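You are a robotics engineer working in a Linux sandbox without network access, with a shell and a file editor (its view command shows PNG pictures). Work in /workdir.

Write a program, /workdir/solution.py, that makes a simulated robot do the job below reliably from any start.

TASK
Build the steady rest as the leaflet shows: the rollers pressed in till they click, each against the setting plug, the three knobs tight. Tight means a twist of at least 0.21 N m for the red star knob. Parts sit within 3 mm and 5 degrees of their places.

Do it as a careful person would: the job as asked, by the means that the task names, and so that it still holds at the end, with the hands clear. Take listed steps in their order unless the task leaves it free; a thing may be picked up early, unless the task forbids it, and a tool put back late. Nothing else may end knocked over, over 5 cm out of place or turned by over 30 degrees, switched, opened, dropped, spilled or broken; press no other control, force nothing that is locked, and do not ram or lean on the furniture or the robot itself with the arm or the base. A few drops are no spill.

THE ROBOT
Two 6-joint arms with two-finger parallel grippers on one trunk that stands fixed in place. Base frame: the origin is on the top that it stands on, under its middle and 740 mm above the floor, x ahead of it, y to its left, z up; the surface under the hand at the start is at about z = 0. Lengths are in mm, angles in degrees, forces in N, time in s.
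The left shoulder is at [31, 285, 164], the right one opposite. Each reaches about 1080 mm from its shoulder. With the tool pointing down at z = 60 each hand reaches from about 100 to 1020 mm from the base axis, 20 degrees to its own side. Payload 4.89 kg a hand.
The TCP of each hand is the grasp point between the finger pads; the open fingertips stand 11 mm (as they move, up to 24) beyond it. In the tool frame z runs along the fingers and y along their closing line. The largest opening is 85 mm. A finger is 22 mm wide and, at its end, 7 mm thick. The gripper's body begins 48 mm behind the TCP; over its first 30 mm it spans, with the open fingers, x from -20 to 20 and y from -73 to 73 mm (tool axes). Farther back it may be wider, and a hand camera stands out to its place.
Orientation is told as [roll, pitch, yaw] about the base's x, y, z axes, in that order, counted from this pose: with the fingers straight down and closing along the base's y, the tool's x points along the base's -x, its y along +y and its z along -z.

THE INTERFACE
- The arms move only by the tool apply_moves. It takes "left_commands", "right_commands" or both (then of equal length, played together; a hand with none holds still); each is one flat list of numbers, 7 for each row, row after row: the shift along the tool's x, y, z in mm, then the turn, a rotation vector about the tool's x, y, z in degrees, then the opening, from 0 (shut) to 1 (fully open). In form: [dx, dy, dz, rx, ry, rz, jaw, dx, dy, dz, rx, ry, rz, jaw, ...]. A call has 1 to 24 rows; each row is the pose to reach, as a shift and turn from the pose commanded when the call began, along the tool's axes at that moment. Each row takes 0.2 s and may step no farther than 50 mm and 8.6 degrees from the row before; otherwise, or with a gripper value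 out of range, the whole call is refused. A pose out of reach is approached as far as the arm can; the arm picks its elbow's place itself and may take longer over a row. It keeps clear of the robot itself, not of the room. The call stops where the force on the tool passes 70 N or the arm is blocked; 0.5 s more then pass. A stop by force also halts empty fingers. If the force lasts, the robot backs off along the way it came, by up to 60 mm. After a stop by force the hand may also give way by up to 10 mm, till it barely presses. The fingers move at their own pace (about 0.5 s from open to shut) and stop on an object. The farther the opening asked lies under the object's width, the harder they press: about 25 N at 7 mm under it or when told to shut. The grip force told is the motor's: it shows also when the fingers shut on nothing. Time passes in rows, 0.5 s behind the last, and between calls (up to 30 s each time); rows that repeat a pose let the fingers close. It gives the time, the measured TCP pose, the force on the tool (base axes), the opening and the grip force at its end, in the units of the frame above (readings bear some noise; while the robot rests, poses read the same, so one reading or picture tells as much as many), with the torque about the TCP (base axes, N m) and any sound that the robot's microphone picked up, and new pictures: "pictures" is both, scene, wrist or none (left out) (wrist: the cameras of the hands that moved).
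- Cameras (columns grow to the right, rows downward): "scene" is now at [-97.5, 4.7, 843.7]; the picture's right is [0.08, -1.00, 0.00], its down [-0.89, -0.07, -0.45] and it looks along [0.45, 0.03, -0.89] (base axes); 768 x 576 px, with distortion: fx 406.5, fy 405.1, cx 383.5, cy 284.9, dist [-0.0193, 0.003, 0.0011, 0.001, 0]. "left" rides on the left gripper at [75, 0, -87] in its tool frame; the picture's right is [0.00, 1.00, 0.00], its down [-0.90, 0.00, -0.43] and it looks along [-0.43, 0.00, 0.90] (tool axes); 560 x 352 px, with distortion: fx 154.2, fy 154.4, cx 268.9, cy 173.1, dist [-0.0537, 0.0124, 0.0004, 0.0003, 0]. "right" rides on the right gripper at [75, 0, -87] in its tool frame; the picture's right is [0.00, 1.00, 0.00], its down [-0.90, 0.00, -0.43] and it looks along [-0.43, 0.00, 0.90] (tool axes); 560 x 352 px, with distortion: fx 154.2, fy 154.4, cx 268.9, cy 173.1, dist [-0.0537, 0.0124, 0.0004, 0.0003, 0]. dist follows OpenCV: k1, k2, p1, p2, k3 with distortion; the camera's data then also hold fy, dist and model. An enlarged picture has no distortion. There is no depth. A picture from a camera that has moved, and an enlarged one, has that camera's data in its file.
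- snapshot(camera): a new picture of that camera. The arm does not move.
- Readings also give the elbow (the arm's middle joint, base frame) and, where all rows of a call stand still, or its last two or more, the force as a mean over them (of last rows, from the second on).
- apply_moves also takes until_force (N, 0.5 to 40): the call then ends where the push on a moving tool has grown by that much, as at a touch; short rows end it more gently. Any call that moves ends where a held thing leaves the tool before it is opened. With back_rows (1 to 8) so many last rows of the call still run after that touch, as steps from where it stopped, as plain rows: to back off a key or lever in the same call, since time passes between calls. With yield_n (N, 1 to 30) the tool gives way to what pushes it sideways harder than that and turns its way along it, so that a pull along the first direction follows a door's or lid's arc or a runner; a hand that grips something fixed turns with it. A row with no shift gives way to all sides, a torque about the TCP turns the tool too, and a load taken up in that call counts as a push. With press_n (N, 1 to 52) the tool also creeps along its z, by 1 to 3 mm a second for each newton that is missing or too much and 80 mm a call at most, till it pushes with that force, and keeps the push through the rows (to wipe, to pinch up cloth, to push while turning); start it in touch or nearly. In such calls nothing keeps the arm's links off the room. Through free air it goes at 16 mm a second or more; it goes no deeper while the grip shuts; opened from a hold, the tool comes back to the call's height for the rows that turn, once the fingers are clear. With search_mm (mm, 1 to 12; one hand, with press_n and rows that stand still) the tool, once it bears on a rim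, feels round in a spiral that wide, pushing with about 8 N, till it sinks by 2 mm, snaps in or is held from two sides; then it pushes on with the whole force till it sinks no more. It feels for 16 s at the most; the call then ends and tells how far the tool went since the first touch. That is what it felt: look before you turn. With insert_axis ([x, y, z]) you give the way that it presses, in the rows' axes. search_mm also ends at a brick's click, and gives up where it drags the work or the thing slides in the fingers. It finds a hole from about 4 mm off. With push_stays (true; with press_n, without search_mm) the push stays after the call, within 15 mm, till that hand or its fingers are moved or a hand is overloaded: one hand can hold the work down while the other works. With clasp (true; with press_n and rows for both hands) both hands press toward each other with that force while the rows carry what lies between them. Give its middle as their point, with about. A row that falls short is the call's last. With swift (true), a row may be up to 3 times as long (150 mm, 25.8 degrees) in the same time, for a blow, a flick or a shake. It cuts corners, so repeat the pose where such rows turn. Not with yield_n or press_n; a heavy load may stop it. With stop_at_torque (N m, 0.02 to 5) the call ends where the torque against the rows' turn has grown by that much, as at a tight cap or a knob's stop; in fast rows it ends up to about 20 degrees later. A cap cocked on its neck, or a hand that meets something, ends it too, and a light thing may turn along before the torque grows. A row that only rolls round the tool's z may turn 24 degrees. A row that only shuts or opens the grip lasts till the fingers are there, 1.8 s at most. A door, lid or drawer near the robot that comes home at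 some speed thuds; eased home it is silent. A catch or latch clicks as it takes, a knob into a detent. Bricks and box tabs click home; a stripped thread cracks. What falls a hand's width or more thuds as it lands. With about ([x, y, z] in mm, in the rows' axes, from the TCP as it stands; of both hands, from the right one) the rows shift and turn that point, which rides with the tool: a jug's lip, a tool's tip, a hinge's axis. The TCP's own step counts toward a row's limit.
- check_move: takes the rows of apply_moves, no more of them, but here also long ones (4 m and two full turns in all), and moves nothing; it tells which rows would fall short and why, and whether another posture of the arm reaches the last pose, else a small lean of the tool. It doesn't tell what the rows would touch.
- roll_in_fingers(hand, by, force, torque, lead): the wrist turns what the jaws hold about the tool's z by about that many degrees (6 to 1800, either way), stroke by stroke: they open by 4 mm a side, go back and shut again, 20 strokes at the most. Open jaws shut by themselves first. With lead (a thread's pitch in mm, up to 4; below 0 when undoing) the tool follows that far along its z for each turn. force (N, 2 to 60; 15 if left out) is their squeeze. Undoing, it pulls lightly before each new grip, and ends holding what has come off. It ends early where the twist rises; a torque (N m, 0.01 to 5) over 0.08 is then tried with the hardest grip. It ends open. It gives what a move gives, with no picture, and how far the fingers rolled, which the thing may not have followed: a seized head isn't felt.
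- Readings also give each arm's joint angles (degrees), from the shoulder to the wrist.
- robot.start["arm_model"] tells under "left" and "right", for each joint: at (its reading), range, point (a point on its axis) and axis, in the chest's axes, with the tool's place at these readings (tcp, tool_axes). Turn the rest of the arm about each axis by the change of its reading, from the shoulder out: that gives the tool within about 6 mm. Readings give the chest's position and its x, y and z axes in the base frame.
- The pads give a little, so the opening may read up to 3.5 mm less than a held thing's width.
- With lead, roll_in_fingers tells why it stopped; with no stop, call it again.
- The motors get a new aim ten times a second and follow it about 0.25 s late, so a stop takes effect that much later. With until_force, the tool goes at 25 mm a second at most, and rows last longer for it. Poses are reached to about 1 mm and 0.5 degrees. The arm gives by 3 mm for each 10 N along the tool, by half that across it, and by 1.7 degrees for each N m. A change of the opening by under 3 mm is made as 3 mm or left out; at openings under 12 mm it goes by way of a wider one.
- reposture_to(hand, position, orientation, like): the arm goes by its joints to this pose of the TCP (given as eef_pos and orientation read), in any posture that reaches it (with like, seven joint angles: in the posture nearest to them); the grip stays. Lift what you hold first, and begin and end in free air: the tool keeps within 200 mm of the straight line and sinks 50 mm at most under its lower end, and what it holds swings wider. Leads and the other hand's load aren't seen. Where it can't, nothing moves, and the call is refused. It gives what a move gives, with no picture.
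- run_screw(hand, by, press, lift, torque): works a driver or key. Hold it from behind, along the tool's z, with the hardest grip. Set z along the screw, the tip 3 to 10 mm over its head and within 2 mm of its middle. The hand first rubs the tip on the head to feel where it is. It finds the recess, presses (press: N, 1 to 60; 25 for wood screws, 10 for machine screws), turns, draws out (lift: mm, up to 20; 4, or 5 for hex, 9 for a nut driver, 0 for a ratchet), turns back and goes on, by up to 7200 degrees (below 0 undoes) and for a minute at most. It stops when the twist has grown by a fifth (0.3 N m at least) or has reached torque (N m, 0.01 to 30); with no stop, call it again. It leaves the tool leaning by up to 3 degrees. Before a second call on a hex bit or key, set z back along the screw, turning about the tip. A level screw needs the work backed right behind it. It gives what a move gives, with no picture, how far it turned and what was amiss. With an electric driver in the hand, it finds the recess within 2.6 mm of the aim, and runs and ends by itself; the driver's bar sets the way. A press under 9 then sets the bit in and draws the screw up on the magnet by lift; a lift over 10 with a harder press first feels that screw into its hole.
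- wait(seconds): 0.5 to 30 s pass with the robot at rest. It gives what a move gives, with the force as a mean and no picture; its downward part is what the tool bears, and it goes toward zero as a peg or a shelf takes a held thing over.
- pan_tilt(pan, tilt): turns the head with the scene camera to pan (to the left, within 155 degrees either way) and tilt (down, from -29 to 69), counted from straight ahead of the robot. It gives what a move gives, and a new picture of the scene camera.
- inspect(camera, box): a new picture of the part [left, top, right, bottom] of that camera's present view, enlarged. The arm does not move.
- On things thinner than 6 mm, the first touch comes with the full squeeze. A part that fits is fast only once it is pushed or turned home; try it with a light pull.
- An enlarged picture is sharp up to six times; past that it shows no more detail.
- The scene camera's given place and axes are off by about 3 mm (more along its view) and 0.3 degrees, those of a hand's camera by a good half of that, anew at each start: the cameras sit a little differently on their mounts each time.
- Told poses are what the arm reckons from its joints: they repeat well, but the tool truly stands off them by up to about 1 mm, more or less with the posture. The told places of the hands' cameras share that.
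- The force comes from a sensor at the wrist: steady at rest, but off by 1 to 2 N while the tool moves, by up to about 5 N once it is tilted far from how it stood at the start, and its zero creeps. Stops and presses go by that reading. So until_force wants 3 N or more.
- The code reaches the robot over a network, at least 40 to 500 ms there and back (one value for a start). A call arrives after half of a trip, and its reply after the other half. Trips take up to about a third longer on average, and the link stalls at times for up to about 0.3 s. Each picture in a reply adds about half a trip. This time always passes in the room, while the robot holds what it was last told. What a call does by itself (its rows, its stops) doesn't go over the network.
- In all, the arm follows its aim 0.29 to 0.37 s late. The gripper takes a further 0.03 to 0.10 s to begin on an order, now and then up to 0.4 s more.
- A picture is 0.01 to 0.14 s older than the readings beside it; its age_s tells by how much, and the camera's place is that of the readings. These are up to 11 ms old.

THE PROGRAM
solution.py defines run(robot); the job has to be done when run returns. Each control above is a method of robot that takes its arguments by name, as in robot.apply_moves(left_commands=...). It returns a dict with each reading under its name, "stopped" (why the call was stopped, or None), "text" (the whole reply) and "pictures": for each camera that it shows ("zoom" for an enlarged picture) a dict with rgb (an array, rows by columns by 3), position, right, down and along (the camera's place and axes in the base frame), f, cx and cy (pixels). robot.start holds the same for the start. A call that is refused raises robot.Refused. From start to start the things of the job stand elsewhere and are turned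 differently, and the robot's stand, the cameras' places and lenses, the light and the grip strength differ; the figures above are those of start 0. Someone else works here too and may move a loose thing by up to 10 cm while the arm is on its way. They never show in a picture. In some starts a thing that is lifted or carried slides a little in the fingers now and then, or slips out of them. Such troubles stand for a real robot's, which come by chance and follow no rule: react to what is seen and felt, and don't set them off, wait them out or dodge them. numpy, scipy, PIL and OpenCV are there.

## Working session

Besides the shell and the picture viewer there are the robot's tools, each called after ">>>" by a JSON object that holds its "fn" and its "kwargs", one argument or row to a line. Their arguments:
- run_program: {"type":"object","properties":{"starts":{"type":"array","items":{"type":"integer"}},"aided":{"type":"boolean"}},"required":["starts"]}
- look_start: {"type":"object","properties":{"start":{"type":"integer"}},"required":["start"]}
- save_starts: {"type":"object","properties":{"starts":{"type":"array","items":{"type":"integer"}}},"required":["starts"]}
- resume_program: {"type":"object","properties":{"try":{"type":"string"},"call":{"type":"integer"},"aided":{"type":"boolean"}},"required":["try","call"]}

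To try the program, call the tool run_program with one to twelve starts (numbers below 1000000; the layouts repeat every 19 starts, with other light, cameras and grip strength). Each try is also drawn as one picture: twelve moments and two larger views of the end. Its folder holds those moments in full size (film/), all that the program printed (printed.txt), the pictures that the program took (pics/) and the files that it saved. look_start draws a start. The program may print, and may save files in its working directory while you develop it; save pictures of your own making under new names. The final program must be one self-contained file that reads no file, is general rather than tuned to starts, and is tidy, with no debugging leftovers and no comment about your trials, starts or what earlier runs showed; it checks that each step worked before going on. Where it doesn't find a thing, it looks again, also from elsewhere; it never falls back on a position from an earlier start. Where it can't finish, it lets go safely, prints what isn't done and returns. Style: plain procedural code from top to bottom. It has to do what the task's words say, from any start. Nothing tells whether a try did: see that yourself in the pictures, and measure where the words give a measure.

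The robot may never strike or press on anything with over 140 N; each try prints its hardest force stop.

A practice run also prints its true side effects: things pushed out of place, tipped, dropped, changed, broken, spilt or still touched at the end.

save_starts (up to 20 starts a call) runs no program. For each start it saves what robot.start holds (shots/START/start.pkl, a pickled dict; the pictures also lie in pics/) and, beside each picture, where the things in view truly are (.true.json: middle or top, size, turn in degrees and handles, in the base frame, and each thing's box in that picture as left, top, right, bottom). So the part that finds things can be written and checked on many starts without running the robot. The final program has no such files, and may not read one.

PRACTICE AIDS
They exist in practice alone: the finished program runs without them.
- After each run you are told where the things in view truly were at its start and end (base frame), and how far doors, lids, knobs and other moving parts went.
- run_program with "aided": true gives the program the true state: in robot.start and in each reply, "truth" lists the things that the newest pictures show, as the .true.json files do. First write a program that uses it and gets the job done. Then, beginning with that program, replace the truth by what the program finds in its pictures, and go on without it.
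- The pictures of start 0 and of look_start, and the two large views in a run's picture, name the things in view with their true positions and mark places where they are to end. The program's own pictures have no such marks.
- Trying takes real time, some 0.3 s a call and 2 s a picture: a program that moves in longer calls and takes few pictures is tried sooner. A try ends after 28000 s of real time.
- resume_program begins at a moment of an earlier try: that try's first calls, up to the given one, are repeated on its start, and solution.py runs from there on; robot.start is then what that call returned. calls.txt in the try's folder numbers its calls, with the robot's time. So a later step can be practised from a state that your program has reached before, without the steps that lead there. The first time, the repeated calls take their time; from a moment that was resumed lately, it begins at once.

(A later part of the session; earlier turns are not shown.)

>>> {"fn": "run_program", "kwargs": {
  "starts": [2,3,8,14],
  "aided": true
}}

```text
start 2: the program ran to its end; ended at 61 s after 29 calls; force stops 0; side effects: none; picture: runs/009_start2/film.png
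truly, at the start (base frame, mm): setting plug middle [75.0, -184.0, 26.0], turned -114.0 degrees; slotted arm middle [392.0, 195.0, 7.0], turned -100.0 degrees; slotted arm middle [229.0, -242.0, 7.0], turned -178.0 degrees; slotted arm middle [209.0, 302.0, 7.0], turned -154.0 degrees; bronze roller middle [291.0, -177.0, 12.0], turned 41.0 degrees; red star knob middle [166.0, -190.0, 12.0], turned -32.0 degrees; bronze roller middle [350.0, -275.0, 16.0], turned -90.0 degrees; red star knob middle [123.0, -271.0, 12.0], turned -86.0 degrees; bronze roller middle [311.0, -324.0, 11.0], turned -88.0 degrees; red star knob middle [259.0, -370.0, 12.0], turned 64.0 degrees; leaflet middle [536.0, -116.0, 133.0], turned -88.0 degrees; brass clamp collar middle [280.0, -710.0, 7.0], turned -90.0 degrees; centre cone middle [180.0, -710.0, 20.0], turned -90.0 degrees; leaflet middle [549.0, -950.0, 133.0], turned -90.0 degrees
truly, at the end (base frame, mm): setting plug middle [75.0, -184.0, 26.0], turned -114.0 degrees; slotted arm middle [392.0, 195.0, 7.0], turned -100.0 degrees; slotted arm middle [229.0, -242.0, 7.0], turned -178.0 degrees; slotted arm middle [209.0, 302.0, 7.0], turned -154.0 degrees; bronze roller middle [291.0, -177.0, 12.0], turned 41.0 degrees; red star knob middle [166.0, -190.0, 12.0], turned -32.0 degrees; bronze roller middle [350.0, -275.0, 16.0], turned -90.0 degrees; red star knob middle [123.0, -271.0, 12.0], turned -86.0 degrees; bronze roller middle [311.0, -324.0, 11.0], turned -88.0 degrees; red star knob middle [259.0, -370.0, 12.0], turned 64.0 degrees; leaflet middle [536.0, -116.0, 133.0], turned -88.0 degrees; brass clamp collar middle [280.0, -710.0, 7.0], turned -90.0 degrees; centre cone middle [180.0, -710.0, 20.0], turned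 -90.0 degrees
[(np.float64(133.99312), array([ 75.4,  -0.3, -87.4]), array([[-1.200e-03,  1.000e+00,  4.000e-04],
       [-9.020e-01, -8.000e-04, -4.317e-01],
       [-4.317e-01, -9.000e-04,  9.020e-01]])), (np.float64(134.01272), array([ 75.3       ,   0.34798114, -87.10074   ]), array([[-1.70000000e-03,  1.00000040e+00, -6.45330041e-04],
       [-9.02400000e-01, -1.75171140e-03, -4.30697599e-01],
       [-4.30700000e-01, -1.25013093e-04,  9.02401593e-01]]))]
[276.43950081 -18.91806837  32.        ]
{'name': 'slotted arm', 'centre': [392.0, 195.0, 7.0], 'size': [88.0, 22.0, 14.0], 'yaw': -100.0, 'tilt': 0, 'foot_top_z': [0.0, 14.0]} True [391.9 195.  102.5]
{'name': 'slotted arm', 'centre': [209.0, 302.0, 7.0], 'size': [88.0, 22.0, 14.0], 'yaw': -154.0, 'tilt': 0, 'foot_top_z': [0.0, 14.0]} True [208.9 302.3 102.4]
{'name': 'bronze roller', 'centre': [291.0, -177.0, 12.0], 'size': [22.0, 22.0, 24.0], 'yaw': 41.0, 'tilt': 0, 'foot_top_z': [0.0, 24.0]} True [ 290.8 -176.9  107.1]
{'name': 'bronze roller', 'centre': [350.0, -275.0, 16.0], 'size': [22.0, 22.0, 24.0], 'yaw': -90.0, 'tilt': 0, 'foot_top_z': [4.0, 28.0]} True [ 350.2 -274.8  110.3]
{'name': 'bronze roller', 'centre': [311.0, -324.0, 11.0], 'size': [22.0, 22.0, 24.0], 'yaw': -88.0, 'tilt': 90, 'foot_top_z': [-3.0, 25.0]} True [ 311.5 -323.2  105.7]

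start 3: the program ran to its end; ended at 66 s after 33 calls; force stops 0; side effects: none; picture: runs/009_start3/film.png
truly, at the start (base frame, mm): setting plug middle [175.0, -278.0, 26.0], turned -91.0 degrees; slotted arm middle [229.0, 121.0, 7.0], turned -119.0 degrees; slotted arm middle [348.0, 158.0, 7.0], turned -38.0 degrees; slotted arm middle [123.0, 107.0, 7.0], turned -4.0 degrees; bronze roller middle [438.0, -232.0, 11.0], turned 131.0 degrees; red star knob middle [328.0, -228.0, 12.0], turned -48.0 degrees; bronze roller middle [508.0, -354.0, 12.0], turned -131.0 degrees; red star knob middle [234.0, -292.0, 12.0], turned 163.0 degrees; bronze roller middle [369.0, -398.0, 12.0], turned 143.0 degrees; red star knob middle [275.0, -448.0, 12.0], turned -73.0 degrees; centre cone middle [230.0, -760.0, 20.0], turned -90.0 degrees; brass clamp collar middle [330.0, -760.0, 7.0], turned -90.0 degrees; leaflet middle [598.0, -16.0, 133.0], turned -95.0 degrees; leaflet middle [599.0, -1000.0, 133.0], turned -90.0 degrees
truly, at the end (base frame, mm): setting plug middle [175.0, -278.0, 26.0], turned -91.0 degrees; slotted arm middle [229.0, 121.0, 7.0], turned -119.0 degrees; slotted arm middle [348.0, 158.0, 7.0], turned -38.0 degrees; slotted arm middle [123.0, 107.0, 7.0], turned -4.0 degrees; bronze roller middle [438.0, -232.0, 11.0], turned 131.0 degrees; red star knob middle [328.0, -228.0, 12.0], turned -48.0 degrees; bronze roller middle [508.0, -354.0, 12.0], turned -131.0 degrees; red star knob middle [234.0, -292.0, 12.0], turned 163.0 degrees; bronze roller middle [369.0, -398.0, 12.0], turned 143.0 degrees; red star knob middle [275.0, -448.0, 12.0], turned -73.0 degrees; brass clamp collar middle [330.0, -760.0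, 7.0], turned -90.0 degrees; leaflet middle [598.0, -16.0, 133.0], turned -95.0 degrees
[(np.float64(134.00276999999997), array([ 75.3,   0.4, -87.6]), array([[ 5.000e-04,  1.000e+00,  6.000e-04],
       [-9.031e-01,  7.000e-04, -4.294e-01],
       [-4.294e-01, -3.000e-04,  9.031e-01]])), (np.float64(133.96257000000003), array([ 7.47000000e+01, -5.13201216e-02, -8.67000425e+01]), array([[-2.00000000e-04,  1.00000075e+00, -4.45330346e-04],
       [-9.03200000e-01, -2.49270229e-04, -4.29300219e-01],
       [-4.29300000e-01,  2.76382560e-04,  9.03200893e-01]]))]
[308.52048471 -63.1609925   32.        ]
{'name': 'slotted arm', 'centre': [229.0, 121.0, 7.0], 'size': [88.0, 22.0, 14.0], 'yaw': -119.0, 'tilt': 0, 'foot_top_z': [0.0, 14.0]} True [229.1 121.4 101.7]
{'name': 'slotted arm', 'centre': [348.0, 158.0, 7.0], 'size': [88.0, 22.0, 14.0], 'yaw': -38.0, 'tilt': 0, 'foot_top_z': [0.0, 14.0]} True [348.9 158.3 102.5]
{'name': 'slotted arm', 'centre': [123.0, 107.0, 7.0], 'size': [88.0, 22.0, 14.0], 'yaw': -4.0, 'tilt': 0, 'foot_top_z': [0.0, 14.0]} True [123.1 107.  102.2]
{'name': 'bronze roller', 'centre': [438.0, -232.0, 11.0], 'size': [22.0, 22.0, 24.0], 'yaw': 131.0, 'tilt': 90, 'foot_top_z': [-2.0, 24.0]} True [ 438.  -232.1  106.3]
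{'name': 'red star knob', 'centre': [328.0, -228.0, 12.0], 'size': [30.0, 30.0, 24.0], 'yaw': -48.0, 'tilt': 0, 'foot_top_z': [0.0, 24.0]} True [ 328.1 -227.8  106.6]
{'name': 'bronze roller', 'centre': [508.0, -354.0, 12.0], 'size': [22.0, 22.0, 24.0], 'yaw': -131.0, 'tilt': 0, 'foot_top_z': [0.0, 24.0]} True [ 507.9 -354.3  107.1]
{'name': 'bronze roller', 'centre': [369.0, -398.0, 12.0], 'size': [22.0, 22.0, 24.0], 'yaw': 143.0, 'tilt': 0, 'foot_top_z': [0.0, 24.0]} True [ 369.3 -397.8  106.5]

start 8: the program ran to its end; ended at 72 s after 39 calls; force stops 0; side effects: none; picture: runs/009_start8/film.png
truly, at the start (base frame, mm): setting plug middle [324.0, -215.0, 26.0], turned 68.0 degrees; slotted arm middle [233.0, 280.0, 7.0], turned 125.0 degrees; slotted arm middle [398.0, 253.0, 7.0], turned -94.0 degrees; slotted arm middle [186.0, 98.0, 7.0], turned -52.0 degrees; bronze roller middle [518.0, -176.0, 12.0], turned -86.0 degrees; red star knob middle [284.0, -114.0, 12.0], turned 73.0 degrees; bronze roller middle [450.0, -225.0, 16.0], turned -90.0 degrees; red star knob middle [382.0, -164.0, 12.0], turned 177.0 degrees; bronze roller middle [539.0, -241.0, 12.0], turned 147.0 degrees; red star knob middle [364.0, -320.0, 12.0], turned 89.0 degrees; leaflet middle [648.0, 64.0, 133.0], turned -95.0 degrees; brass clamp collar middle [380.0, -660.0, 7.0], turned -90.0 degrees
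truly, at the end (base frame, mm): setting plug middle [324.0, -215.0, 26.0], turned 68.0 degrees; slotted arm middle [233.0, 280.0, 7.0], turned 125.0 degrees; slotted arm middle [398.0, 253.0, 7.0], turned -94.0 degrees; slotted arm middle [186.0, 98.0, 7.0], turned -52.0 degrees; bronze roller middle [518.0, -176.0, 12.0], turned -86.0 degrees; red star knob middle [284.0, -114.0, 12.0], turned 73.0 degrees; bronze roller middle [450.0, -225.0, 16.0], turned -90.0 degrees; red star knob middle [382.0, -164.0, 12.0], turned 177.0 degrees; bronze roller middle [539.0, -241.0, 12.0], turned 147.0 degrees; red star knob middle [364.0, -320.0, 12.0], turned 89.0 degrees; brass clamp collar middle [380.0, -660.0, 7.0], turned -90.0 degrees; centre cone middle [280.0, -660.0, 20.0], turned -90.0 degrees
[(np.float64(133.96425), array([ 75.1,  -0.3, -87.6]), array([[ 4.000e-04,  1.000e+00, -3.000e-04],
       [-9.029e-01,  2.000e-04, -4.298e-01],
       [-4.298e-01,  4.000e-04,  9.029e-01]])), (np.float64(133.93229000000002), array([ 75.7,   0.1, -86.9]), array([[-4.000e-04,  1.000e+00, -4.000e-04],
       [-9.027e-01, -5.000e-04, -4.303e-01],
       [-4.303e-01,  2.000e-04,  9.027e-01]]))]
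[357.26849156  45.1613279   32.        ]
{'name': 'setting plug', 'centre': [324.0, -215.0, 26.0], 'size': [30.0, 30.0, 52.0], 'yaw': 68.0, 'tilt': 0, 'foot_top_z': [0.0, 52.0]} True [ 324.5 -215.   120.7]
{'name': 'slotted arm', 'centre': [233.0, 280.0, 7.0], 'size': [88.0, 22.0, 14.0], 'yaw': 125.0, 'tilt': 0, 'foot_top_z': [0.0, 14.0]} True [232.7 279.6 101.7]
{'name': 'slotted arm', 'centre': [398.0, 253.0, 7.0], 'size': [88.0, 22.0, 14.0], 'yaw': -94.0, 'tilt': 0, 'foot_top_z': [0.0, 14.0]} True [398.3 252.5 102.2]
{'name': 'slotted arm', 'centre': [186.0, 98.0, 7.0], 'size': [88.0, 22.0, 14.0], 'yaw': -52.0, 'tilt': 0, 'foot_top_z': [0.0, 14.0]} True [185.8  97.6 101.7]
{'name': 'bronze roller', 'centre': [518.0, -176.0, 12.0], 'size': [22.0, 22.0, 24.0], 'yaw': -86.0, 'tilt': 180, 'foot_top_z': [0.0, 24.0]} True [ 518.2 -175.9  107.4]
{'name': 'red star knob', 'centre': [284.0, -114.0, 12.0], 'size': [30.0, 30.0, 24.0], 'yaw': 73.0, 'tilt': 0, 'foot_top_z': [0.0, 24.0]} True [ 284.3 -113.8  106.7]
{'name': 'bronze roller', 'centre': [450.0, -225.0, 16.0], 'size': [22.0, 22.0, 24.0], 'yaw': -90.0, 'tilt': 0, 'foot_top_z': [4.0, 28.0]} True [ 450.1 -225.2  110.9]
{'name': 'red star knob', 'centre': [382.0, -164.0, 12.0], 'size': [30.0, 30.0, 24.0], 'yaw': 177.0, 'tilt': 0, 'foot_top_z': [0.0, 24.0]} True [ 381.6 -163.4  107.6]
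{'name': 'bronze roller', 'centre': [539.0, -241.0, 12.0], 'size': [22.0, 22.0, 24.0], 'yaw': 147.0, 'tilt': 0, 'foot_top_z': [0.0, 24.0]} True [ 539.2 -240.6  107.1]
{'name': 'red star knob', 'centre': [364.0, -320.0, 12.0], 'size': [30.0, 30.0, 24.0], 'yaw': 89.0, 'tilt': 0, 'foot_top_z': [0.0, 24.0]} True [ 363.8 -320.1  106.7]

start 14: the program ran to its end; ended at 70 s after 39 calls; force stops 0; side effects: none; picture: runs/009_start14/film.png
truly, at the start (base frame, mm): setting plug middle [100.0, -39.0, 26.0], turned 32.0 degrees; slotted arm middle [153.0, 132.0, 7.0], turned 45.0 degrees; slotted arm middle [468.0, 313.0, 7.0], turned 90.0 degrees; slotted arm middle [231.0, 335.0, 7.0], turned -32.0 degrees; bronze roller middle [335.0, -97.0, 12.0], turned -54.0 degrees; red star knob middle [280.0, -67.0, 12.0], turned -29.0 degrees; bronze roller middle [415.0, -180.0, 12.0], turned 123.0 degrees; red star knob middle [256.0, -229.0, 12.0], turned 83.0 degrees; bronze roller middle [424.0, -273.0, 11.0], turned 160.0 degrees; red star knob middle [352.0, -213.0, 12.0], turned -45.0 degrees; leaflet middle [639.0, 174.0, 133.0], turned -88.0 degrees
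truly, at the end (base frame, mm): setting plug middle [100.0, -39.0, 26.0], turned 32.0 degrees; slotted arm middle [153.0, 132.0, 7.0], turned 45.0 degrees; slotted arm middle [468.0, 313.0, 7.0], turned 90.0 degrees; slotted arm middle [231.0, 335.0, 7.0], turned -32.0 degrees; bronze roller middle [335.0, -97.0, 12.0], turned -54.0 degrees; red star knob middle [280.0, -67.0, 12.0], turned -29.0 degrees; bronze roller middle [415.0, -180.0, 12.0], turned 123.0 degrees; red star knob middle [256.0, -229.0, 12.0], turned 83.0 degrees; bronze roller middle [424.0, -273.0, 11.0], turned 160.0 degrees; red star knob middle [352.0, -213.0, 12.0], turned -45.0 degrees; brass clamp collar middle [380.0, -610.0, 7.0], turned -90.0 degrees; centre cone middle [280.0, -610.0, 20.0], turned -90.0 degrees
[(np.float64(133.98006000000004), array([ 74.60058451,  -0.26979789, -87.4       ]), array([[-4.45330346e-04,  1.00000075e+00, -9.00000000e-04],
       [-9.02700196e-01, -6.75509287e-04, -4.30200000e-01],
       [-4.30201788e-01,  6.49157605e-04,  9.02700000e-01]])), (np.float64(134.04450000000003), array([ 75.34879911,  -0.28297275, -86.63127841]), array([[ 4.77743458e-05,  1.00000236e+00, -3.45414268e-04],
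       [-9.02752107e-01, -7.62483986e-05, -4.30025578e-01],
       [-4.30027715e-01,  3.29061725e-04,  9.02852715e-01]]))]
[362.48385443  92.69605331  32.        ]
{'name': 'setting plug', 'centre': [100.0, -39.0, 26.0], 'size': [30.0, 30.0, 52.0], 'yaw': 32.0, 'tilt': 0, 'foot_top_z': [0.0, 52.0]} True [100.4 -39.1 120.7]
{'name': 'slotted arm', 'centre': [153.0, 132.0, 7.0], 'size': [88.0, 22.0, 14.0], 'yaw': 45.0, 'tilt': 0, 'foot_top_z': [0.0, 14.0]} True [152.5 132.1 102.7]
{'name': 'slotted arm', 'centre': [468.0, 313.0, 7.0], 'size': [88.0, 22.0, 14.0], 'yaw': 90.0, 'tilt': 0, 'foot_top_z': [0.0, 14.0]} True [468.2 312.2 102.4]
{'name': 'slotted arm', 'centre': [231.0, 335.0, 7.0], 'size': [88.0, 22.0, 14.0], 'yaw': -32.0, 'tilt': 0, 'foot_top_z': [0.0, 14.0]} True [231.1 335.1 101.9]
{'name': 'bronze roller', 'centre': [335.0, -97.0, 12.0], 'size': [22.0, 22.0, 24.0], 'yaw': -54.0, 'tilt': 0, 'foot_top_z': [0.0, 24.0]} True [335.  -97.  107.5]
{'name': 'red star knob', 'centre': [280.0, -67.0, 12.0], 'size': [30.0, 30.0, 24.0], 'yaw': -29.0, 'tilt': 0, 'foot_top_z': [0.0, 24.0]} True [280.1 -67.1 107.2]
{'name': 'bronze roller', 'centre': [415.0, -180.0, 12.0], 'size': [22.0, 22.0, 24.0], 'yaw': 123.0, 'tilt': 0, 'foot_top_z': [0.0, 24.0]} True [ 415.2 -180.1  106.9]
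{'name': 'red star knob', 'centre': [256.0, -229.0, 12.0], 'size': [30.0, 30.0, 24.0], 'yaw': 83.0, 'tilt': 0, 'foot_top_z': [0.0, 24.0]} True [ 255.8 -228.3  106.5]
{'name': 'bronze roller', 'centre': [424.0, -273.0, 11.0], 'size': [22.0, 22.0, 24.0], 'yaw': 160.0, 'tilt': 90, 'foot_top_z': [-4.0, 26.0]} True [ 424.4 -272.6  106. ]
{'name': 'red star knob', 'centre': [352.0, -213.0, 12.0], 'size': [30.0, 30.0, 24.0], 'yaw': -45.0, 'tilt': 0, 'foot_top_z': [0.0, 24.0]} True [ 351.7 -212.8  107.3]
```

```bash
cd /workdir; ls runs; for r in $(ls -d runs/* | tail -4); do stat -c '%y' $r/printed.txt; tail -1 $r/calls.txt; done
```

```text
002_start4
003_start4
004_start4
005_start4
006_start4
007_start4
008_start16
009_start14
009_start2
009_start3
009_start8
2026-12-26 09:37:59.094557032 +0000
39 69.5 s inspect
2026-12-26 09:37:47.706556615 +0000
29 60.8 s inspect
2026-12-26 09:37:56.246556927 +0000
33 65.8 s inspect
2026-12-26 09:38:06.594557306 +0000
39 71.9 s inspect
```

```bash
cd /workdir; ls; ls dev runs; cat dev/a_head.py dev/b_cam.py dev/c_motion.py
```

```text
dev
log.sh
mont.py
pics
runs
shots
solution.py
start0
view
dev:
a_head.py
b_cam.py
c_motion.py
ef.py
lib0.py
lib1.py
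m1.py
m2.py
m3.py
off.py
t.py

runs:
002_start4
003_start4
004_start4
005_start4
006_start4
007_start4
008_start16
009_start14
009_start2
009_start3
009_start8
"""Builds the steady rest: the setting plug, three slotted arms, three rollers, three knobs.

Lengths are in mm, angles in degrees. One hand works at a time; the other is swung back.
A hand's pose is [x, y, z, yaw, pitch]: pitch leans the hand about the fingers' closing line,
the camera's side going up when it is positive. A part's own frame has its origin at the
middle of its foot and z up as it sits in the finished rest.
"""
import cv2
import numpy as np
from scipy.spatial.transform import Rotation

DOWN = np.diag([-1.0, 1.0, -1.0])
UP = np.array([0.0, 0.0, 1.0])
SIDE = {"left": 1, "right": -1}
OTHER = {"left": "right", "right": "left"}


# ---------------------------------------------------------------- cameras

def view_axes(picture):
    return np.array([picture["right"], picture["down"], picture["along"]], float)


def project(picture, points):
    local = (np.atleast_2d(points) - picture["position"]) @ view_axes(picture).T
    depth = np.maximum(local[:, 2], 1.0)
    x, y = local[:, 0] / depth, local[:, 1] / depth
    if picture.get("dist") is not None:
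        k1, k2, p1, p2, k3 = picture["dist"]
        r2 = np.minimum(x * x + y * y, 6.0)
        radial = 1 + r2 * (k1 + r2 * (k2 + r2 * k3))
        x, y = (x * radial + 2 * p1 * x * y + p2 * (r2 + 2 * x * x),
                y * radial + p1 * (r2 + 2 * y * y) + 2 * p2 * x * y)
    return np.c_[picture["cx"] + picture["f"] * x, picture["cy"] + picture.get("fy", picture["f"]) * y]


def enlarge(robot, camera, view, points):
    """An enlarged picture that holds these points, as far as the camera's view does."""
    height, width = view["rgb"].shape[:2]
    pixels = project(view, points)
    low, high = pixels.min(0), pixels.max(0)
    scale = np.clip(max((high - low) / [width, height]), 1 / 6, 0.9)
    half = scale * np.array([width, height]) / 2
    middle = np.clip((low + high) / 2, half, [width, height] - half)
    box = [int(value) for value in (*(middle - half), *(middle + half))]
    return robot.inspect(camera=camera, box=box)["pictures"]["zoom"]


def square(centre, half, z):
    return np.array([[centre[0] + a * half, centre[1] + b * half, z] for a in (-1, 1) for b in (-1, 1)])


def remount(picture, hand, mount):
    """The picture with its camera shifted and turned on the hand by the mount's errors."""
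    axes = view_axes(picture)
    tool = axes.T @ hand["eye_axes"]
    axes = axes @ Rotation.from_rotvec(tool @ mount[3:], degrees=True).as_matrix().T
    return dict(picture, position=picture["position"] + tool @ mount[:3],
                right=axes[0], down=axes[1], along=axes[2])


def hand_picture(hand, centre, radius):
    """An enlarged picture of a ball of that radius, from the hand's camera."""
    axes = hand["eye_axes"] @ hand["axes"].T
    view = dict(hand["lens"], position=hand["at"] + hand["axes"] @ hand["eye"],
                right=axes[0], down=axes[1], along=axes[2])
    corners = centre + radius * np.vstack([axes[:2], -axes[:2]])
    return remount(enlarge(hand["robot"], hand["name"], view, corners), hand, hand["mount"])


# ---------------------------------------------------------------- moving the hands

def turn(axis, angle):
    return Rotation.from_euler(axis, angle, degrees=True).as_matrix()


def heading(angle):
    return turn("z", angle)[:, 0]


def bearing(vector):
    return np.degrees(np.arctan2(vector[1], vector[0]))


def wrap(angle, period=360):
    return (angle + period / 2) % period - period / 2


def tool_axes(pose):
    return turn("z", pose[3]) @ DOWN @ turn("y", pose[4])


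def wrist_zero(hand, pose):
    """The yaw at which the hand's last joint is in the middle of its range."""
    reach = (pose[:3] - 240 * tool_axes(pose)[:, 2])[:2] - hand["base"]
    offset = np.arcsin(min(1.0, hand["offset"] / np.hypot(*reach)))
    side = SIDE[hand["name"]]
    return wrap(bearing(reach) + 20 * side) - 20 * side + side * np.degrees(offset)


def note(hand, reply):
    """Keeps the hand's readings from a reply."""
    name = hand["name"]
    hand["at"] = np.array(reply[name + "_eef_pos"], float)
    hand["axes"] = turn("xyz", reply[name + "_orientation"]) @ DOWN
    hand["force"] = np.array(reply[name + "_force"], float)
    hand["twist"] = reply[name + "_ft_torque"][2]
    hand["width"] = reply[name + "_gripper_width"]
    hand["heard"] += str(reply.get("heard", ""))
    hand["stopped"] = reply["stopped"]


def adopt_reading(hand):
    """Takes the measured pose as the commanded one."""
    axes = hand["axes"]
    yaw = hand["pose"][3] + wrap(bearing(axes[:, 1]) - 90 - hand["pose"][3])
    pitch = np.degrees(np.arctan2(axes[2, 0], -axes[2, 2]))
    hand["pose"] = np.array([*hand["at"], yaw, pitch])
    hand["aim_axes"] = axes


def new_hand(robot, name):
    model = robot.start["arm_model"][name]
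    points = np.array(model["point"]) + robot.start["chest position"]
    picture = robot.start["pictures"][name]
    hand = {"robot": robot, "name": name, "base": points[0, :2], "heard": "", "opening": 85.0,
            "offset": abs((points[5] - points[0]) @ model["axis"][1]),
            "pose": np.zeros(5), "mount": np.zeros(6), "frame": None, "lens": picture}
    note(hand, robot.start)
    adopt_reading(hand)
    hand["eye"] = hand["axes"].T @ (picture["position"] - hand["at"])
    hand["eye_axes"] = view_axes(picture) @ hand["axes"]
    return hand


def rows_for(hand, poses):
    rows = []
    for pose in poses:
        shift = hand["aim_axes"].T @ (pose[:3] - hand["pose"][:3])
        rotation = Rotation.from_matrix(hand["aim_axes"].T @ tool_axes(pose))
        rows += [*shift, *rotation.as_rotvec(degrees=True), min(1.0, hand["opening"] / 85)]
    return [float(value) for value in rows]


def steps_along(start, waypoints, step, turn_step):
    poses = []
    for goal in waypoints:
        change = np.array(goal, float) - start
        count = int(np.ceil(max(np.linalg.norm(change[:3]) / step, np.hypot(*change[3:]) / turn_step, 1)))
        poses += [start + change * (i + 1) / count for i in range(count)]
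        start = poses[-1]
    return poses


def move(hand, *waypoints, step=45.0, turn_step=8.0, settle=0, **options):
    """Moves through the waypoints; False if the move was stopped or fell short."""
    poses = steps_along(hand["pose"], waypoints, step, turn_step)
    poses += poses[-1:] * settle
    while poses:
        count = 1
        while count < min(24, len(poses)) and np.abs(poses[count] - hand["pose"])[3:].sum() < 170:
            count += 1
        batch, poses = poses[:count], poses[count:]
        reply = hand["robot"].apply_moves(**{hand["name"] + "_commands": rows_for(hand, batch)}, **options)
        note(hand, reply)
        nearest = min(batch, key=lambda pose: np.linalg.norm(pose[:3] - hand["at"])
                      + abs(wrap(bearing(hand["axes"][:, 1]) - 90 - pose[3])))
        if reply["stopped"] or "out of reach" in reply["text"]:
            hand["pose"] = nearest
            adopt_reading(hand)
            return False
        hand["pose"], hand["aim_axes"] = batch[-1].copy(), tool_axes(batch[-1])
        miss = hand["at"] - hand["pose"][:3]
        if np.linalg.norm(hand["force"]) < 5:
            hand["pose"][:3] += miss * (1.0 if np.linalg.norm(miss) > 2.5 else 0.25)
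    return True


def raised(pose, by):
    return np.array(pose, float) + [0, 0, by, 0, 0]


def at_height(pose, z):
    return raised(pose, z - pose[2])


def swing(hand, direction):
    """Swings the hand round its base, high over the bench, to point that way."""
    high = at_height(hand["pose"], 400)
    start = bearing(high[:2] - hand["base"])
    path = [high]
    for angle in np.linspace(start, direction, int(abs(direction - start) / 25) + 2):
        pose = np.array([*(hand["base"] + 430 * heading(angle)[:2]), 400, 0, 0])
        pose[3] = wrist_zero(hand, pose)
        path.append(pose)
    return move(hand, *path)
```

```bash
cd /workdir; cat dev/t.py; echo ------; cat dev/off.py; echo ------; cat dev/ef.py; cat mont.py log.sh
```

```text
import pickle
def run(robot):
    H={n:new_hand(robot,n) for n in SIDE}
    print([ (h['offset'],h['eye'],h['eye_axes']) for h in H.values()])
    for h in H.values(): swing(h,140*SIDE[h['name']])
    r=robot.pan_tilt(pan=0,tilt=62)
    sc=r['pictures']['scene']; T=r['truth']
    for y in (230,-270): enlarge(robot,'scene',sc,np.array([[-30,y-290,0],[-30,y+290,0],[680,y-290,0],[680,y+290,50]]))
    rgb=sc['rgb'].astype(int)
    X,Y=np.meshgrid(np.arange(150,500,4.),np.arange(-250,300,4.));P=np.c_[X.ravel(),Y.ravel(),0*X.ravel()+32]
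    uv=project(sc,P).round().astype(int);c=rgb[uv[:,1],uv[:,0]];m=(c[:,2]>c[:,0]*1.4)&(c[:,2]>c[:,1]*1.15)
    C=np.array([P[m,0].mean()-12,P[m,1].mean(),32]);print(C)
    h=H['right'];swing(h,30)
    z0=wrist_zero(h,np.array([*C,0,0]))
    for dy in (-110,0,110):
        yaw=z0+dy
        move(h,[*(C[:2]+45*heading(yaw)[:2]),165,yaw,0],settle=1)
        hand_picture(h,C,112)
    for t in T:
        p=np.array(t['centre'])
        if t['name'] in ('setting plug','slotted arm','bronze roller','red star knob') and np.hypot(*(p[:2]-h['base']))>260:
            yaw=wrist_zero(h,np.array([*p,0,0]))+(-30 if p[0]>450 else 40)
            ok=move(h,[*p[:2],p[2]+95,yaw,0],settle=1)
            print(t,ok,h['at'])
            hand_picture(h,p,60)
            if t['tilt']:
                move(h,[*(p[:2]+60*heading(yaw)[:2]),p[2]+95,yaw,0],settle=1)
                hand_picture(h,p,35)
                move(h,[*p[:2],p[2]+95,yaw+70,0],settle=1)
                hand_picture(h,p,35)
------
import json,numpy as np,cv2,glob
from PIL import Image
def load(path):
    path=path.replace('.png','').replace('.json','')
    c=json.load(open(path+'.json'))
    c={k:(np.array(v,float) if isinstance(v,list) else v) for k,v in c.items()}
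    c['rgb']=np.array(Image.open(path+'.png').convert('RGB'))
    return c
def proj(c,P):
    P=np.atleast_2d(P)-c['position']
    z=P@c['along']; x=P@c['right']/z; y=P@c['down']/z
    if 'dist' in c:
        k1,k2,p1,p2,k3=c['dist']; r2=x*x+y*y; k=1+k1*r2+k2*r2*r2+k3*r2**3
        x,y=x*k+2*p1*x*y+p2*(r2+2*x*x),y*k+p1*(r2+2*y*y)+2*p2*x*y
    return np.c_[c['cx']+c['f']*x,c['cy']+c.get('fy',c['f'])*y]
def ray(c,u,v):
    d=c['along']+c['right']*(u-c['cx'])/c['f']+c['down']*(v-c['cy'])/c.get('fy',c['f'])
    return d/np.linalg.norm(d)
def tri(obs):
    A=np.zeros((3,3));b=np.zeros(3)
    for c,u,v in obs:
        d=ray(c,u,v);M=np.eye(3)-np.outer(d,d);A+=M;b+=M@c['position']
    return np.linalg.solve(A,b)
def atz(c,u,v,z):
    d=ray(c,u,v);return c['position']+d*(z-c['position'][2])/d[2]
def rect(c,ctr,half,z,s=4):
    n=int(2*half*s);g=(np.arange(n)-(n-1)/2)/s
    X,Y=np.meshgrid(-g,-g,indexing='ij')
    uv=proj(c,np.c_[X.ravel()+ctr[0],Y.ravel()+ctr[1],np.full(n*n,z)]).astype(np.float32).reshape(n,n,2)
    return cv2.remap(c['rgb'],uv[...,0],uv[...,1],cv2.INTER_CUBIC)
def save(p,a): Image.fromarray(a).save(p)
------
from off import *
from scipy.spatial.transform import Rotation as Rot
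def circle(r,z,n=60,c=(0,0),a0=0,a1=360):
    a=np.radians(a0+(np.arange(n)+.5)*(a1-a0)/n)
    return np.c_[c[0]+r*np.cos(a),c[1]+r*np.sin(a),np.full(n,z),-np.sin(a),np.cos(a),0*a]
def line(a,b,n):
    a,b=np.array(a,float),np.array(b,float);t=(np.arange(n)+.5)/n
    return np.c_[a+np.outer(t,b-a),np.tile((b-a)/np.linalg.norm(b-a),(n,1))]
def place(E,p,R):
    return np.c_[E[:,:3]@R.T+p,E[:,3:]@R.T]
def Rz(a): return Rot.from_euler('z',a,degrees=True).as_matrix()
CAMAX=np.array([[0,1,0],[-0.9023,0,-0.4311],[-0.4311,0,0.9023]])
def corr(c,m):
    A=np.array([c['right'],c['down'],c['along']]); Rt=A.T@CAMAX
    A2=A@Rot.from_rotvec(Rt@m[3:6],degrees=True).as_matrix().T
    return dict(c,position=c['position']+Rt@m[:3],right=A2[0],down=A2[1],along=A2[2])
def fit(pics,model,x0,sig,spans,dbg=None,noise=.35):
    x0=np.array(x0,float);x=x0.copy();sig=np.array(sig,float)
    imgs=[cv2.GaussianBlur(p['rgb'].astype(np.float32),(0,0),.7) for p in pics]
    def pix(x,t=0): return [proj(c,E[:,:3]+t*E[:,3:]) for c,E in model(x)]
    for span in spans:
        U=pix(x);V=pix(x,.1);N=[];O=[];W=[]
        s=np.arange(-span-1,span+1.01,.5)
        for im,u,v in zip(imgs,U,V):
            t=v-u;t/=np.linalg.norm(t,axis=1)[:,None];n=np.c_[-t[:,1],t[:,0]]
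            pr=0
            for k in (-2,0,2):
                g=((u+k*t)[:,None]+s[None,:,None]*n[:,None]).astype(np.float32)
                pr=pr+cv2.remap(im,g[...,0],g[...,1],cv2.INTER_LINEAR,borderMode=cv2.BORDER_REPLICATE)/3
            G=np.linalg.norm(pr[:,2:]-pr[:,:-2],axis=2);ss=s[1:-1]
            mid=G[:,1:-1];pk=(mid>=G[:,:-2])&(mid>G[:,2:])
            sc=np.where(pk,np.sqrt(mid)*np.exp(-.5*(ss[1:-1]/(.6*span))**2),0);j=sc.argmax(1)+1;i=np.arange(len(u))
            a,b,c=G[i,j-1],G[i,j],G[i,j+1]
            o=ss[j]+.25*(a-c)/np.minimum(a-2*b+c,-1e-6)*(sc.max(1)>0)
            ins=(u>span+2).all(1)&(u<np.array(im.shape[1::-1])-span-3).all(1)
            N.append(n);O.append(o);W.append(ins*(sc.max(1)>0)*b*b/(b*b+36))
        u0=np.vstack(U);n=np.vstack(N);o=np.concatenate(O);w=np.concatenate(W)
        J=np.zeros((len(o),len(x)))
        for k in range(len(x)):
            d=x.copy();d[k]+=.01;J[:,k]=((np.vstack(pix(d))-u0)*n).sum(1)/.01
        dx=np.zeros(len(x))
        for it in range(8):
            r=o-J@dx;sc=max(noise,span*.25 if it>1 else span*.6)
            ww=w/(1+(r/sc)**2)**2/(2*sc)**2
            H=J.T@(J*ww[:,None])+np.diag(1/sig**2)
            dx=np.linalg.solve(H,J.T@(ww*o)+(x0-x)/sig**2)
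        x+=dx
    r=o-J@dx
    good=(np.abs(r)<1)&(w>.3)
    return x,np.sqrt(np.diag(np.linalg.inv(H))),r,w,good
def draw(pics,model,x,good=None,s=2):
    out=[];k=0
    for p,(c,E) in zip(pics,model(x)):
        im=cv2.resize(p['rgb'],None,fx=s,fy=s,interpolation=cv2.INTER_CUBIC)
        for u in proj(c,E[:,:3]):
            if abs(u).max()<2000: cv2.circle(im,tuple(int(round(16*((a+.5)*s-.5))) for a in u),14,(0,255,0) if good is None or good[k] else (255,0,0),-1,cv2.LINE_AA,4)
            k+=1
        out.append(im)
    return out
def grid(ims,cols):
    h=max(i.shape[0] for i in ims);w=max(i.shape[1] for i in ims)
    M=np.zeros((h*((len(ims)+cols-1)//cols),w*cols,3),np.uint8)
    for j,i in enumerate(ims): M[h*(j//cols):h*(j//cols)+i.shape[0],w*(j%cols):w*(j%cols)+i.shape[1]]=i
    return M
import sys
from PIL import Image
def mont(out,files,cols=2,scale=1.0):
    ims=[Image.open(f).convert('RGB') for f in files]
    ims=[i.resize((int(i.width*scale),int(i.height*scale)),Image.LANCZOS) for i in ims]
    w=max(i.width for i in ims);h=max(i.height for i in ims)
    M=Image.new('RGB',(w*cols,h*((len(ims)+cols-1)//cols)))
    for j,i in enumerate(ims): M.paste(i,(w*(j%cols),h*(j//cols)))
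    M.save(out)
if __name__=='__main__':
    mont(sys.argv[1],sys.argv[4:],int(sys.argv[2]),float(sys.argv[3]))
#!/bin/bash
R=${1:-$(ls -d /workdir/runs/* | tail -1)}
sed -e 's/("[a-z]* joints allow[^)]*)//' -e 's/the force on the tool changed by as much as was asked; the commanded pose now lies on the row.s line, as far along as the tool got/TOUCH/' $R/printed.txt | cut -c1-${2:-400}
```

```bash
cd /workdir; ls runs/009_start2/pics; cat runs/009_start2/printed.txt | cut -c1-330; python mont.py view/a.png 2 1.0 runs/009_start2/pics/*_zoom.png 2>/dev/null; ls shots/2 shots/2/pics
```

```text
000_left.json
000_left.png
000_right.json
000_right.png
000_scene.json
000_scene.png
008_scene.json
008_scene.png
009_zoom.json
009_zoom.png
010_zoom.json
010_zoom.png
016_zoom.json
016_zoom.png
018_zoom.json
018_zoom.png
021_zoom.json
021_zoom.png
023_zoom.json
023_zoom.png
026_zoom.json
026_zoom.png
028_zoom.json
028_zoom.png
031_zoom.json
031_zoom.png
033_zoom.json
033_zoom.png
035_zoom.json
035_zoom.png
038_zoom.json
038_zoom.png
[(np.float64(133.99312), array([ 75.4,  -0.3, -87.4]), array([[-1.200e-03,  1.000e+00,  4.000e-04],
       [-9.020e-01, -8.000e-04, -4.317e-01],
       [-4.317e-01, -9.000e-04,  9.020e-01]])), (np.float64(134.01272), array([ 75.3       ,   0.34798114, -87.10074   ]), array([[-1.70000000e-03,  1.00000040e+00, -6.45330041e-04],
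       [-9.02400000e-01, -1.75171140e-03, -4.30697599e-01],
       [-4.30700000e-01, -1.25013093e-04,  9.02401593e-01]]))]
[276.43950081 -18.91806837  32.        ]
{'name': 'slotted arm', 'centre': [392.0, 195.0, 7.0], 'size': [88.0, 22.0, 14.0], 'yaw': -100.0, 'tilt': 0, 'foot_top_z': [0.0, 14.0]} True [391.9 195.  102.5]
{'name': 'slotted arm', 'centre': [209.0, 302.0, 7.0], 'size': [88.0, 22.0, 14.0], 'yaw': -154.0, 'tilt': 0, 'foot_top_z': [0.0, 14.0]} True [208.9 302.3 102.4]
{'name': 'bronze roller', 'centre': [291.0, -177.0, 12.0], 'size': [22.0, 22.0, 24.0], 'yaw': 41.0, 'tilt': 0, 'foot_top_z': [0.0, 24.0]} True [ 290.8 -176.9  107.1]
{'name': 'bronze roller', 'centre': [350.0, -275.0, 16.0], 'size': [22.0, 22.0, 24.0], 'yaw': -90.0, 'tilt': 0, 'foot_top_z': [4.0, 28.0]} True [ 350.2 -274.8  110.3]
{'name': 'bronze roller', 'centre': [311.0, -324.0, 11.0], 'size': [22.0, 22.0, 24.0], 'yaw': -88.0, 'tilt': 90, 'foot_top_z': [-3.0, 25.0]} True [ 311.5 -323.2  105.7]
shots/2:
pics
start.pkl

shots/2/pics:
000_left.json
000_left.png
000_left.true.json
000_right.json
000_right.png
000_right.true.json
000_scene.json
000_scene.png
000_scene.true.json
```

```bash
cd /workdir; python mont.py view/a.png 2 1.0 runs/009_start2/pics/009_zoom.png runs/009_start2/pics/010_zoom.png runs/009_start8/pics/009_zoom.png runs/009_start8/pics/010_zoom.png; python mont.py view/b.png 3 0.9 $(ls runs/009_start2/pics/*_zoom.png | tail -10); cat shots/2/pics/000_scene.true.json | head -c 3000
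```

```text
{"time_s": 0.0, "things": [{"name": "setting plug", "centre": [75.0, -184.0, 26.0], "size": [30.0, 30.0, 52.0], "yaw": -114.0, "tilt": 0, "foot_top_z": [0.0, 52.0], "box": [453, 329, 468, 344]}, {"name": "slotted arm", "centre": [392.0, 195.0, 7.0], "size": [88.0, 22.0, 14.0], "yaw": -100.0, "tilt": 0, "foot_top_z": [0.0, 14.0], "box": [315, 222, 345, 236]}, {"name": "slotted arm", "centre": [229.0, -242.0, 7.0], "size": [88.0, 22.0, 14.0], "yaw": -178.0, "tilt": 0, "foot_top_z": [0.0, 14.0], "box": [472, 271, 483, 302]}, {"name": "slotted arm", "centre": [209.0, 302.0, 7.0], "size": [88.0, 22.0, 14.0], "yaw": -154.0, "tilt": 0, "foot_top_z": [0.0, 14.0], "box": [277, 268, 294, 299]}, {"name": "bronze roller", "centre": [291.0, -177.0, 12.0], "size": [22.0, 22.0, 24.0], "yaw": 41.0, "tilt": 0, "foot_top_z": [0.0, 24.0], "box": [450, 259, 458, 267]}, {"name": "red star knob", "centre": [166.0, -190.0, 12.0], "size": [30.0, 30.0, 24.0], "yaw": -32.0, "tilt": 0, "foot_top_z": [0.0, 24.0], "box": [454, 298, 467, 312]}, {"name": "bronze roller", "centre": [350.0, -275.0, 16.0], "size": [22.0, 22.0, 24.0], "yaw": -90.0, "tilt": 0, "foot_top_z": [4.0, 28.0], "box": [484, 241, 492, 250]}, {"name": "red star knob", "centre": [123.0, -271.0, 12.0], "size": [30.0, 30.0, 24.0], "yaw": -86.0, "tilt": 0, "foot_top_z": [0.0, 24.0], "box": [484, 315, 498, 328]}, {"name": "bronze roller", "centre": [311.0, -324.0, 11.0], "size": [22.0, 22.0, 24.0], "yaw": -88.0, "tilt": 90, "foot_top_z": [-3.0, 25.0], "box": [500, 256, 509, 266]}, {"name": "red star knob", "centre": [259.0, -370.0, 12.0], "size": [30.0, 30.0, 24.0], "yaw": 64.0, "tilt": 0, "foot_top_z": [0.0, 24.0], "box": [516, 271, 527, 283]}, {"name": "leaflet", "centre": [536.0, -116.0, 133.0], "size": [420.0, 193.0, 265.0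], "yaw": -88.0, "tilt": 0, "foot_top_z": [0.0, 265.0], "box": [362, 112, 530, 222]}, {"name": "brass clamp collar", "centre": [280.0, -710.0, 7.0], "size": [34.0, 34.0, 14.0], "yaw": -90.0, "tilt": 0, "foot_top_z": [0.0, 15.0], "box": [632, 271, 647, 283]}, {"name": "centre cone", "centre": [180.0, -710.0, 20.0], "size": [58.0, 58.0, 39.0], "yaw": -90.0, "tilt": 0, "foot_top_z": [0.0, 39.0], "box": [636, 298, 665, 321]}, {"name": "leaflet", "centre": [549.0, -950.0, 133.0], "size": [420.0, 193.0, 265.0], "yaw": -90.0, "tilt": 0, "foot_top_z": [0.0, 265.0]}]}Traceback (most recent call last):
  File "/workdir/mont.py", line 11, in <module>
    mont(sys.argv[1],sys.argv[4:],int(sys.argv[2]),float(sys.argv[3]))
    ~~~~^^^^^^^^^^^^^^^^^^^^^^^^^^^^^^^^^^^^^^^^^^^^^^^^^^^^^^^^^^^^^^
  File "/workdir/mont.py", line 4, in mont
    ims=[Image.open(f).convert('RGB') for f in files]
         ~~~~~~~~~~^^^
    fp = builtins.open(filename, "rb")
FileNotFoundError: [Errno 2] No such file or directory: 'runs/009_start8/pics/010_zoom.png'
```

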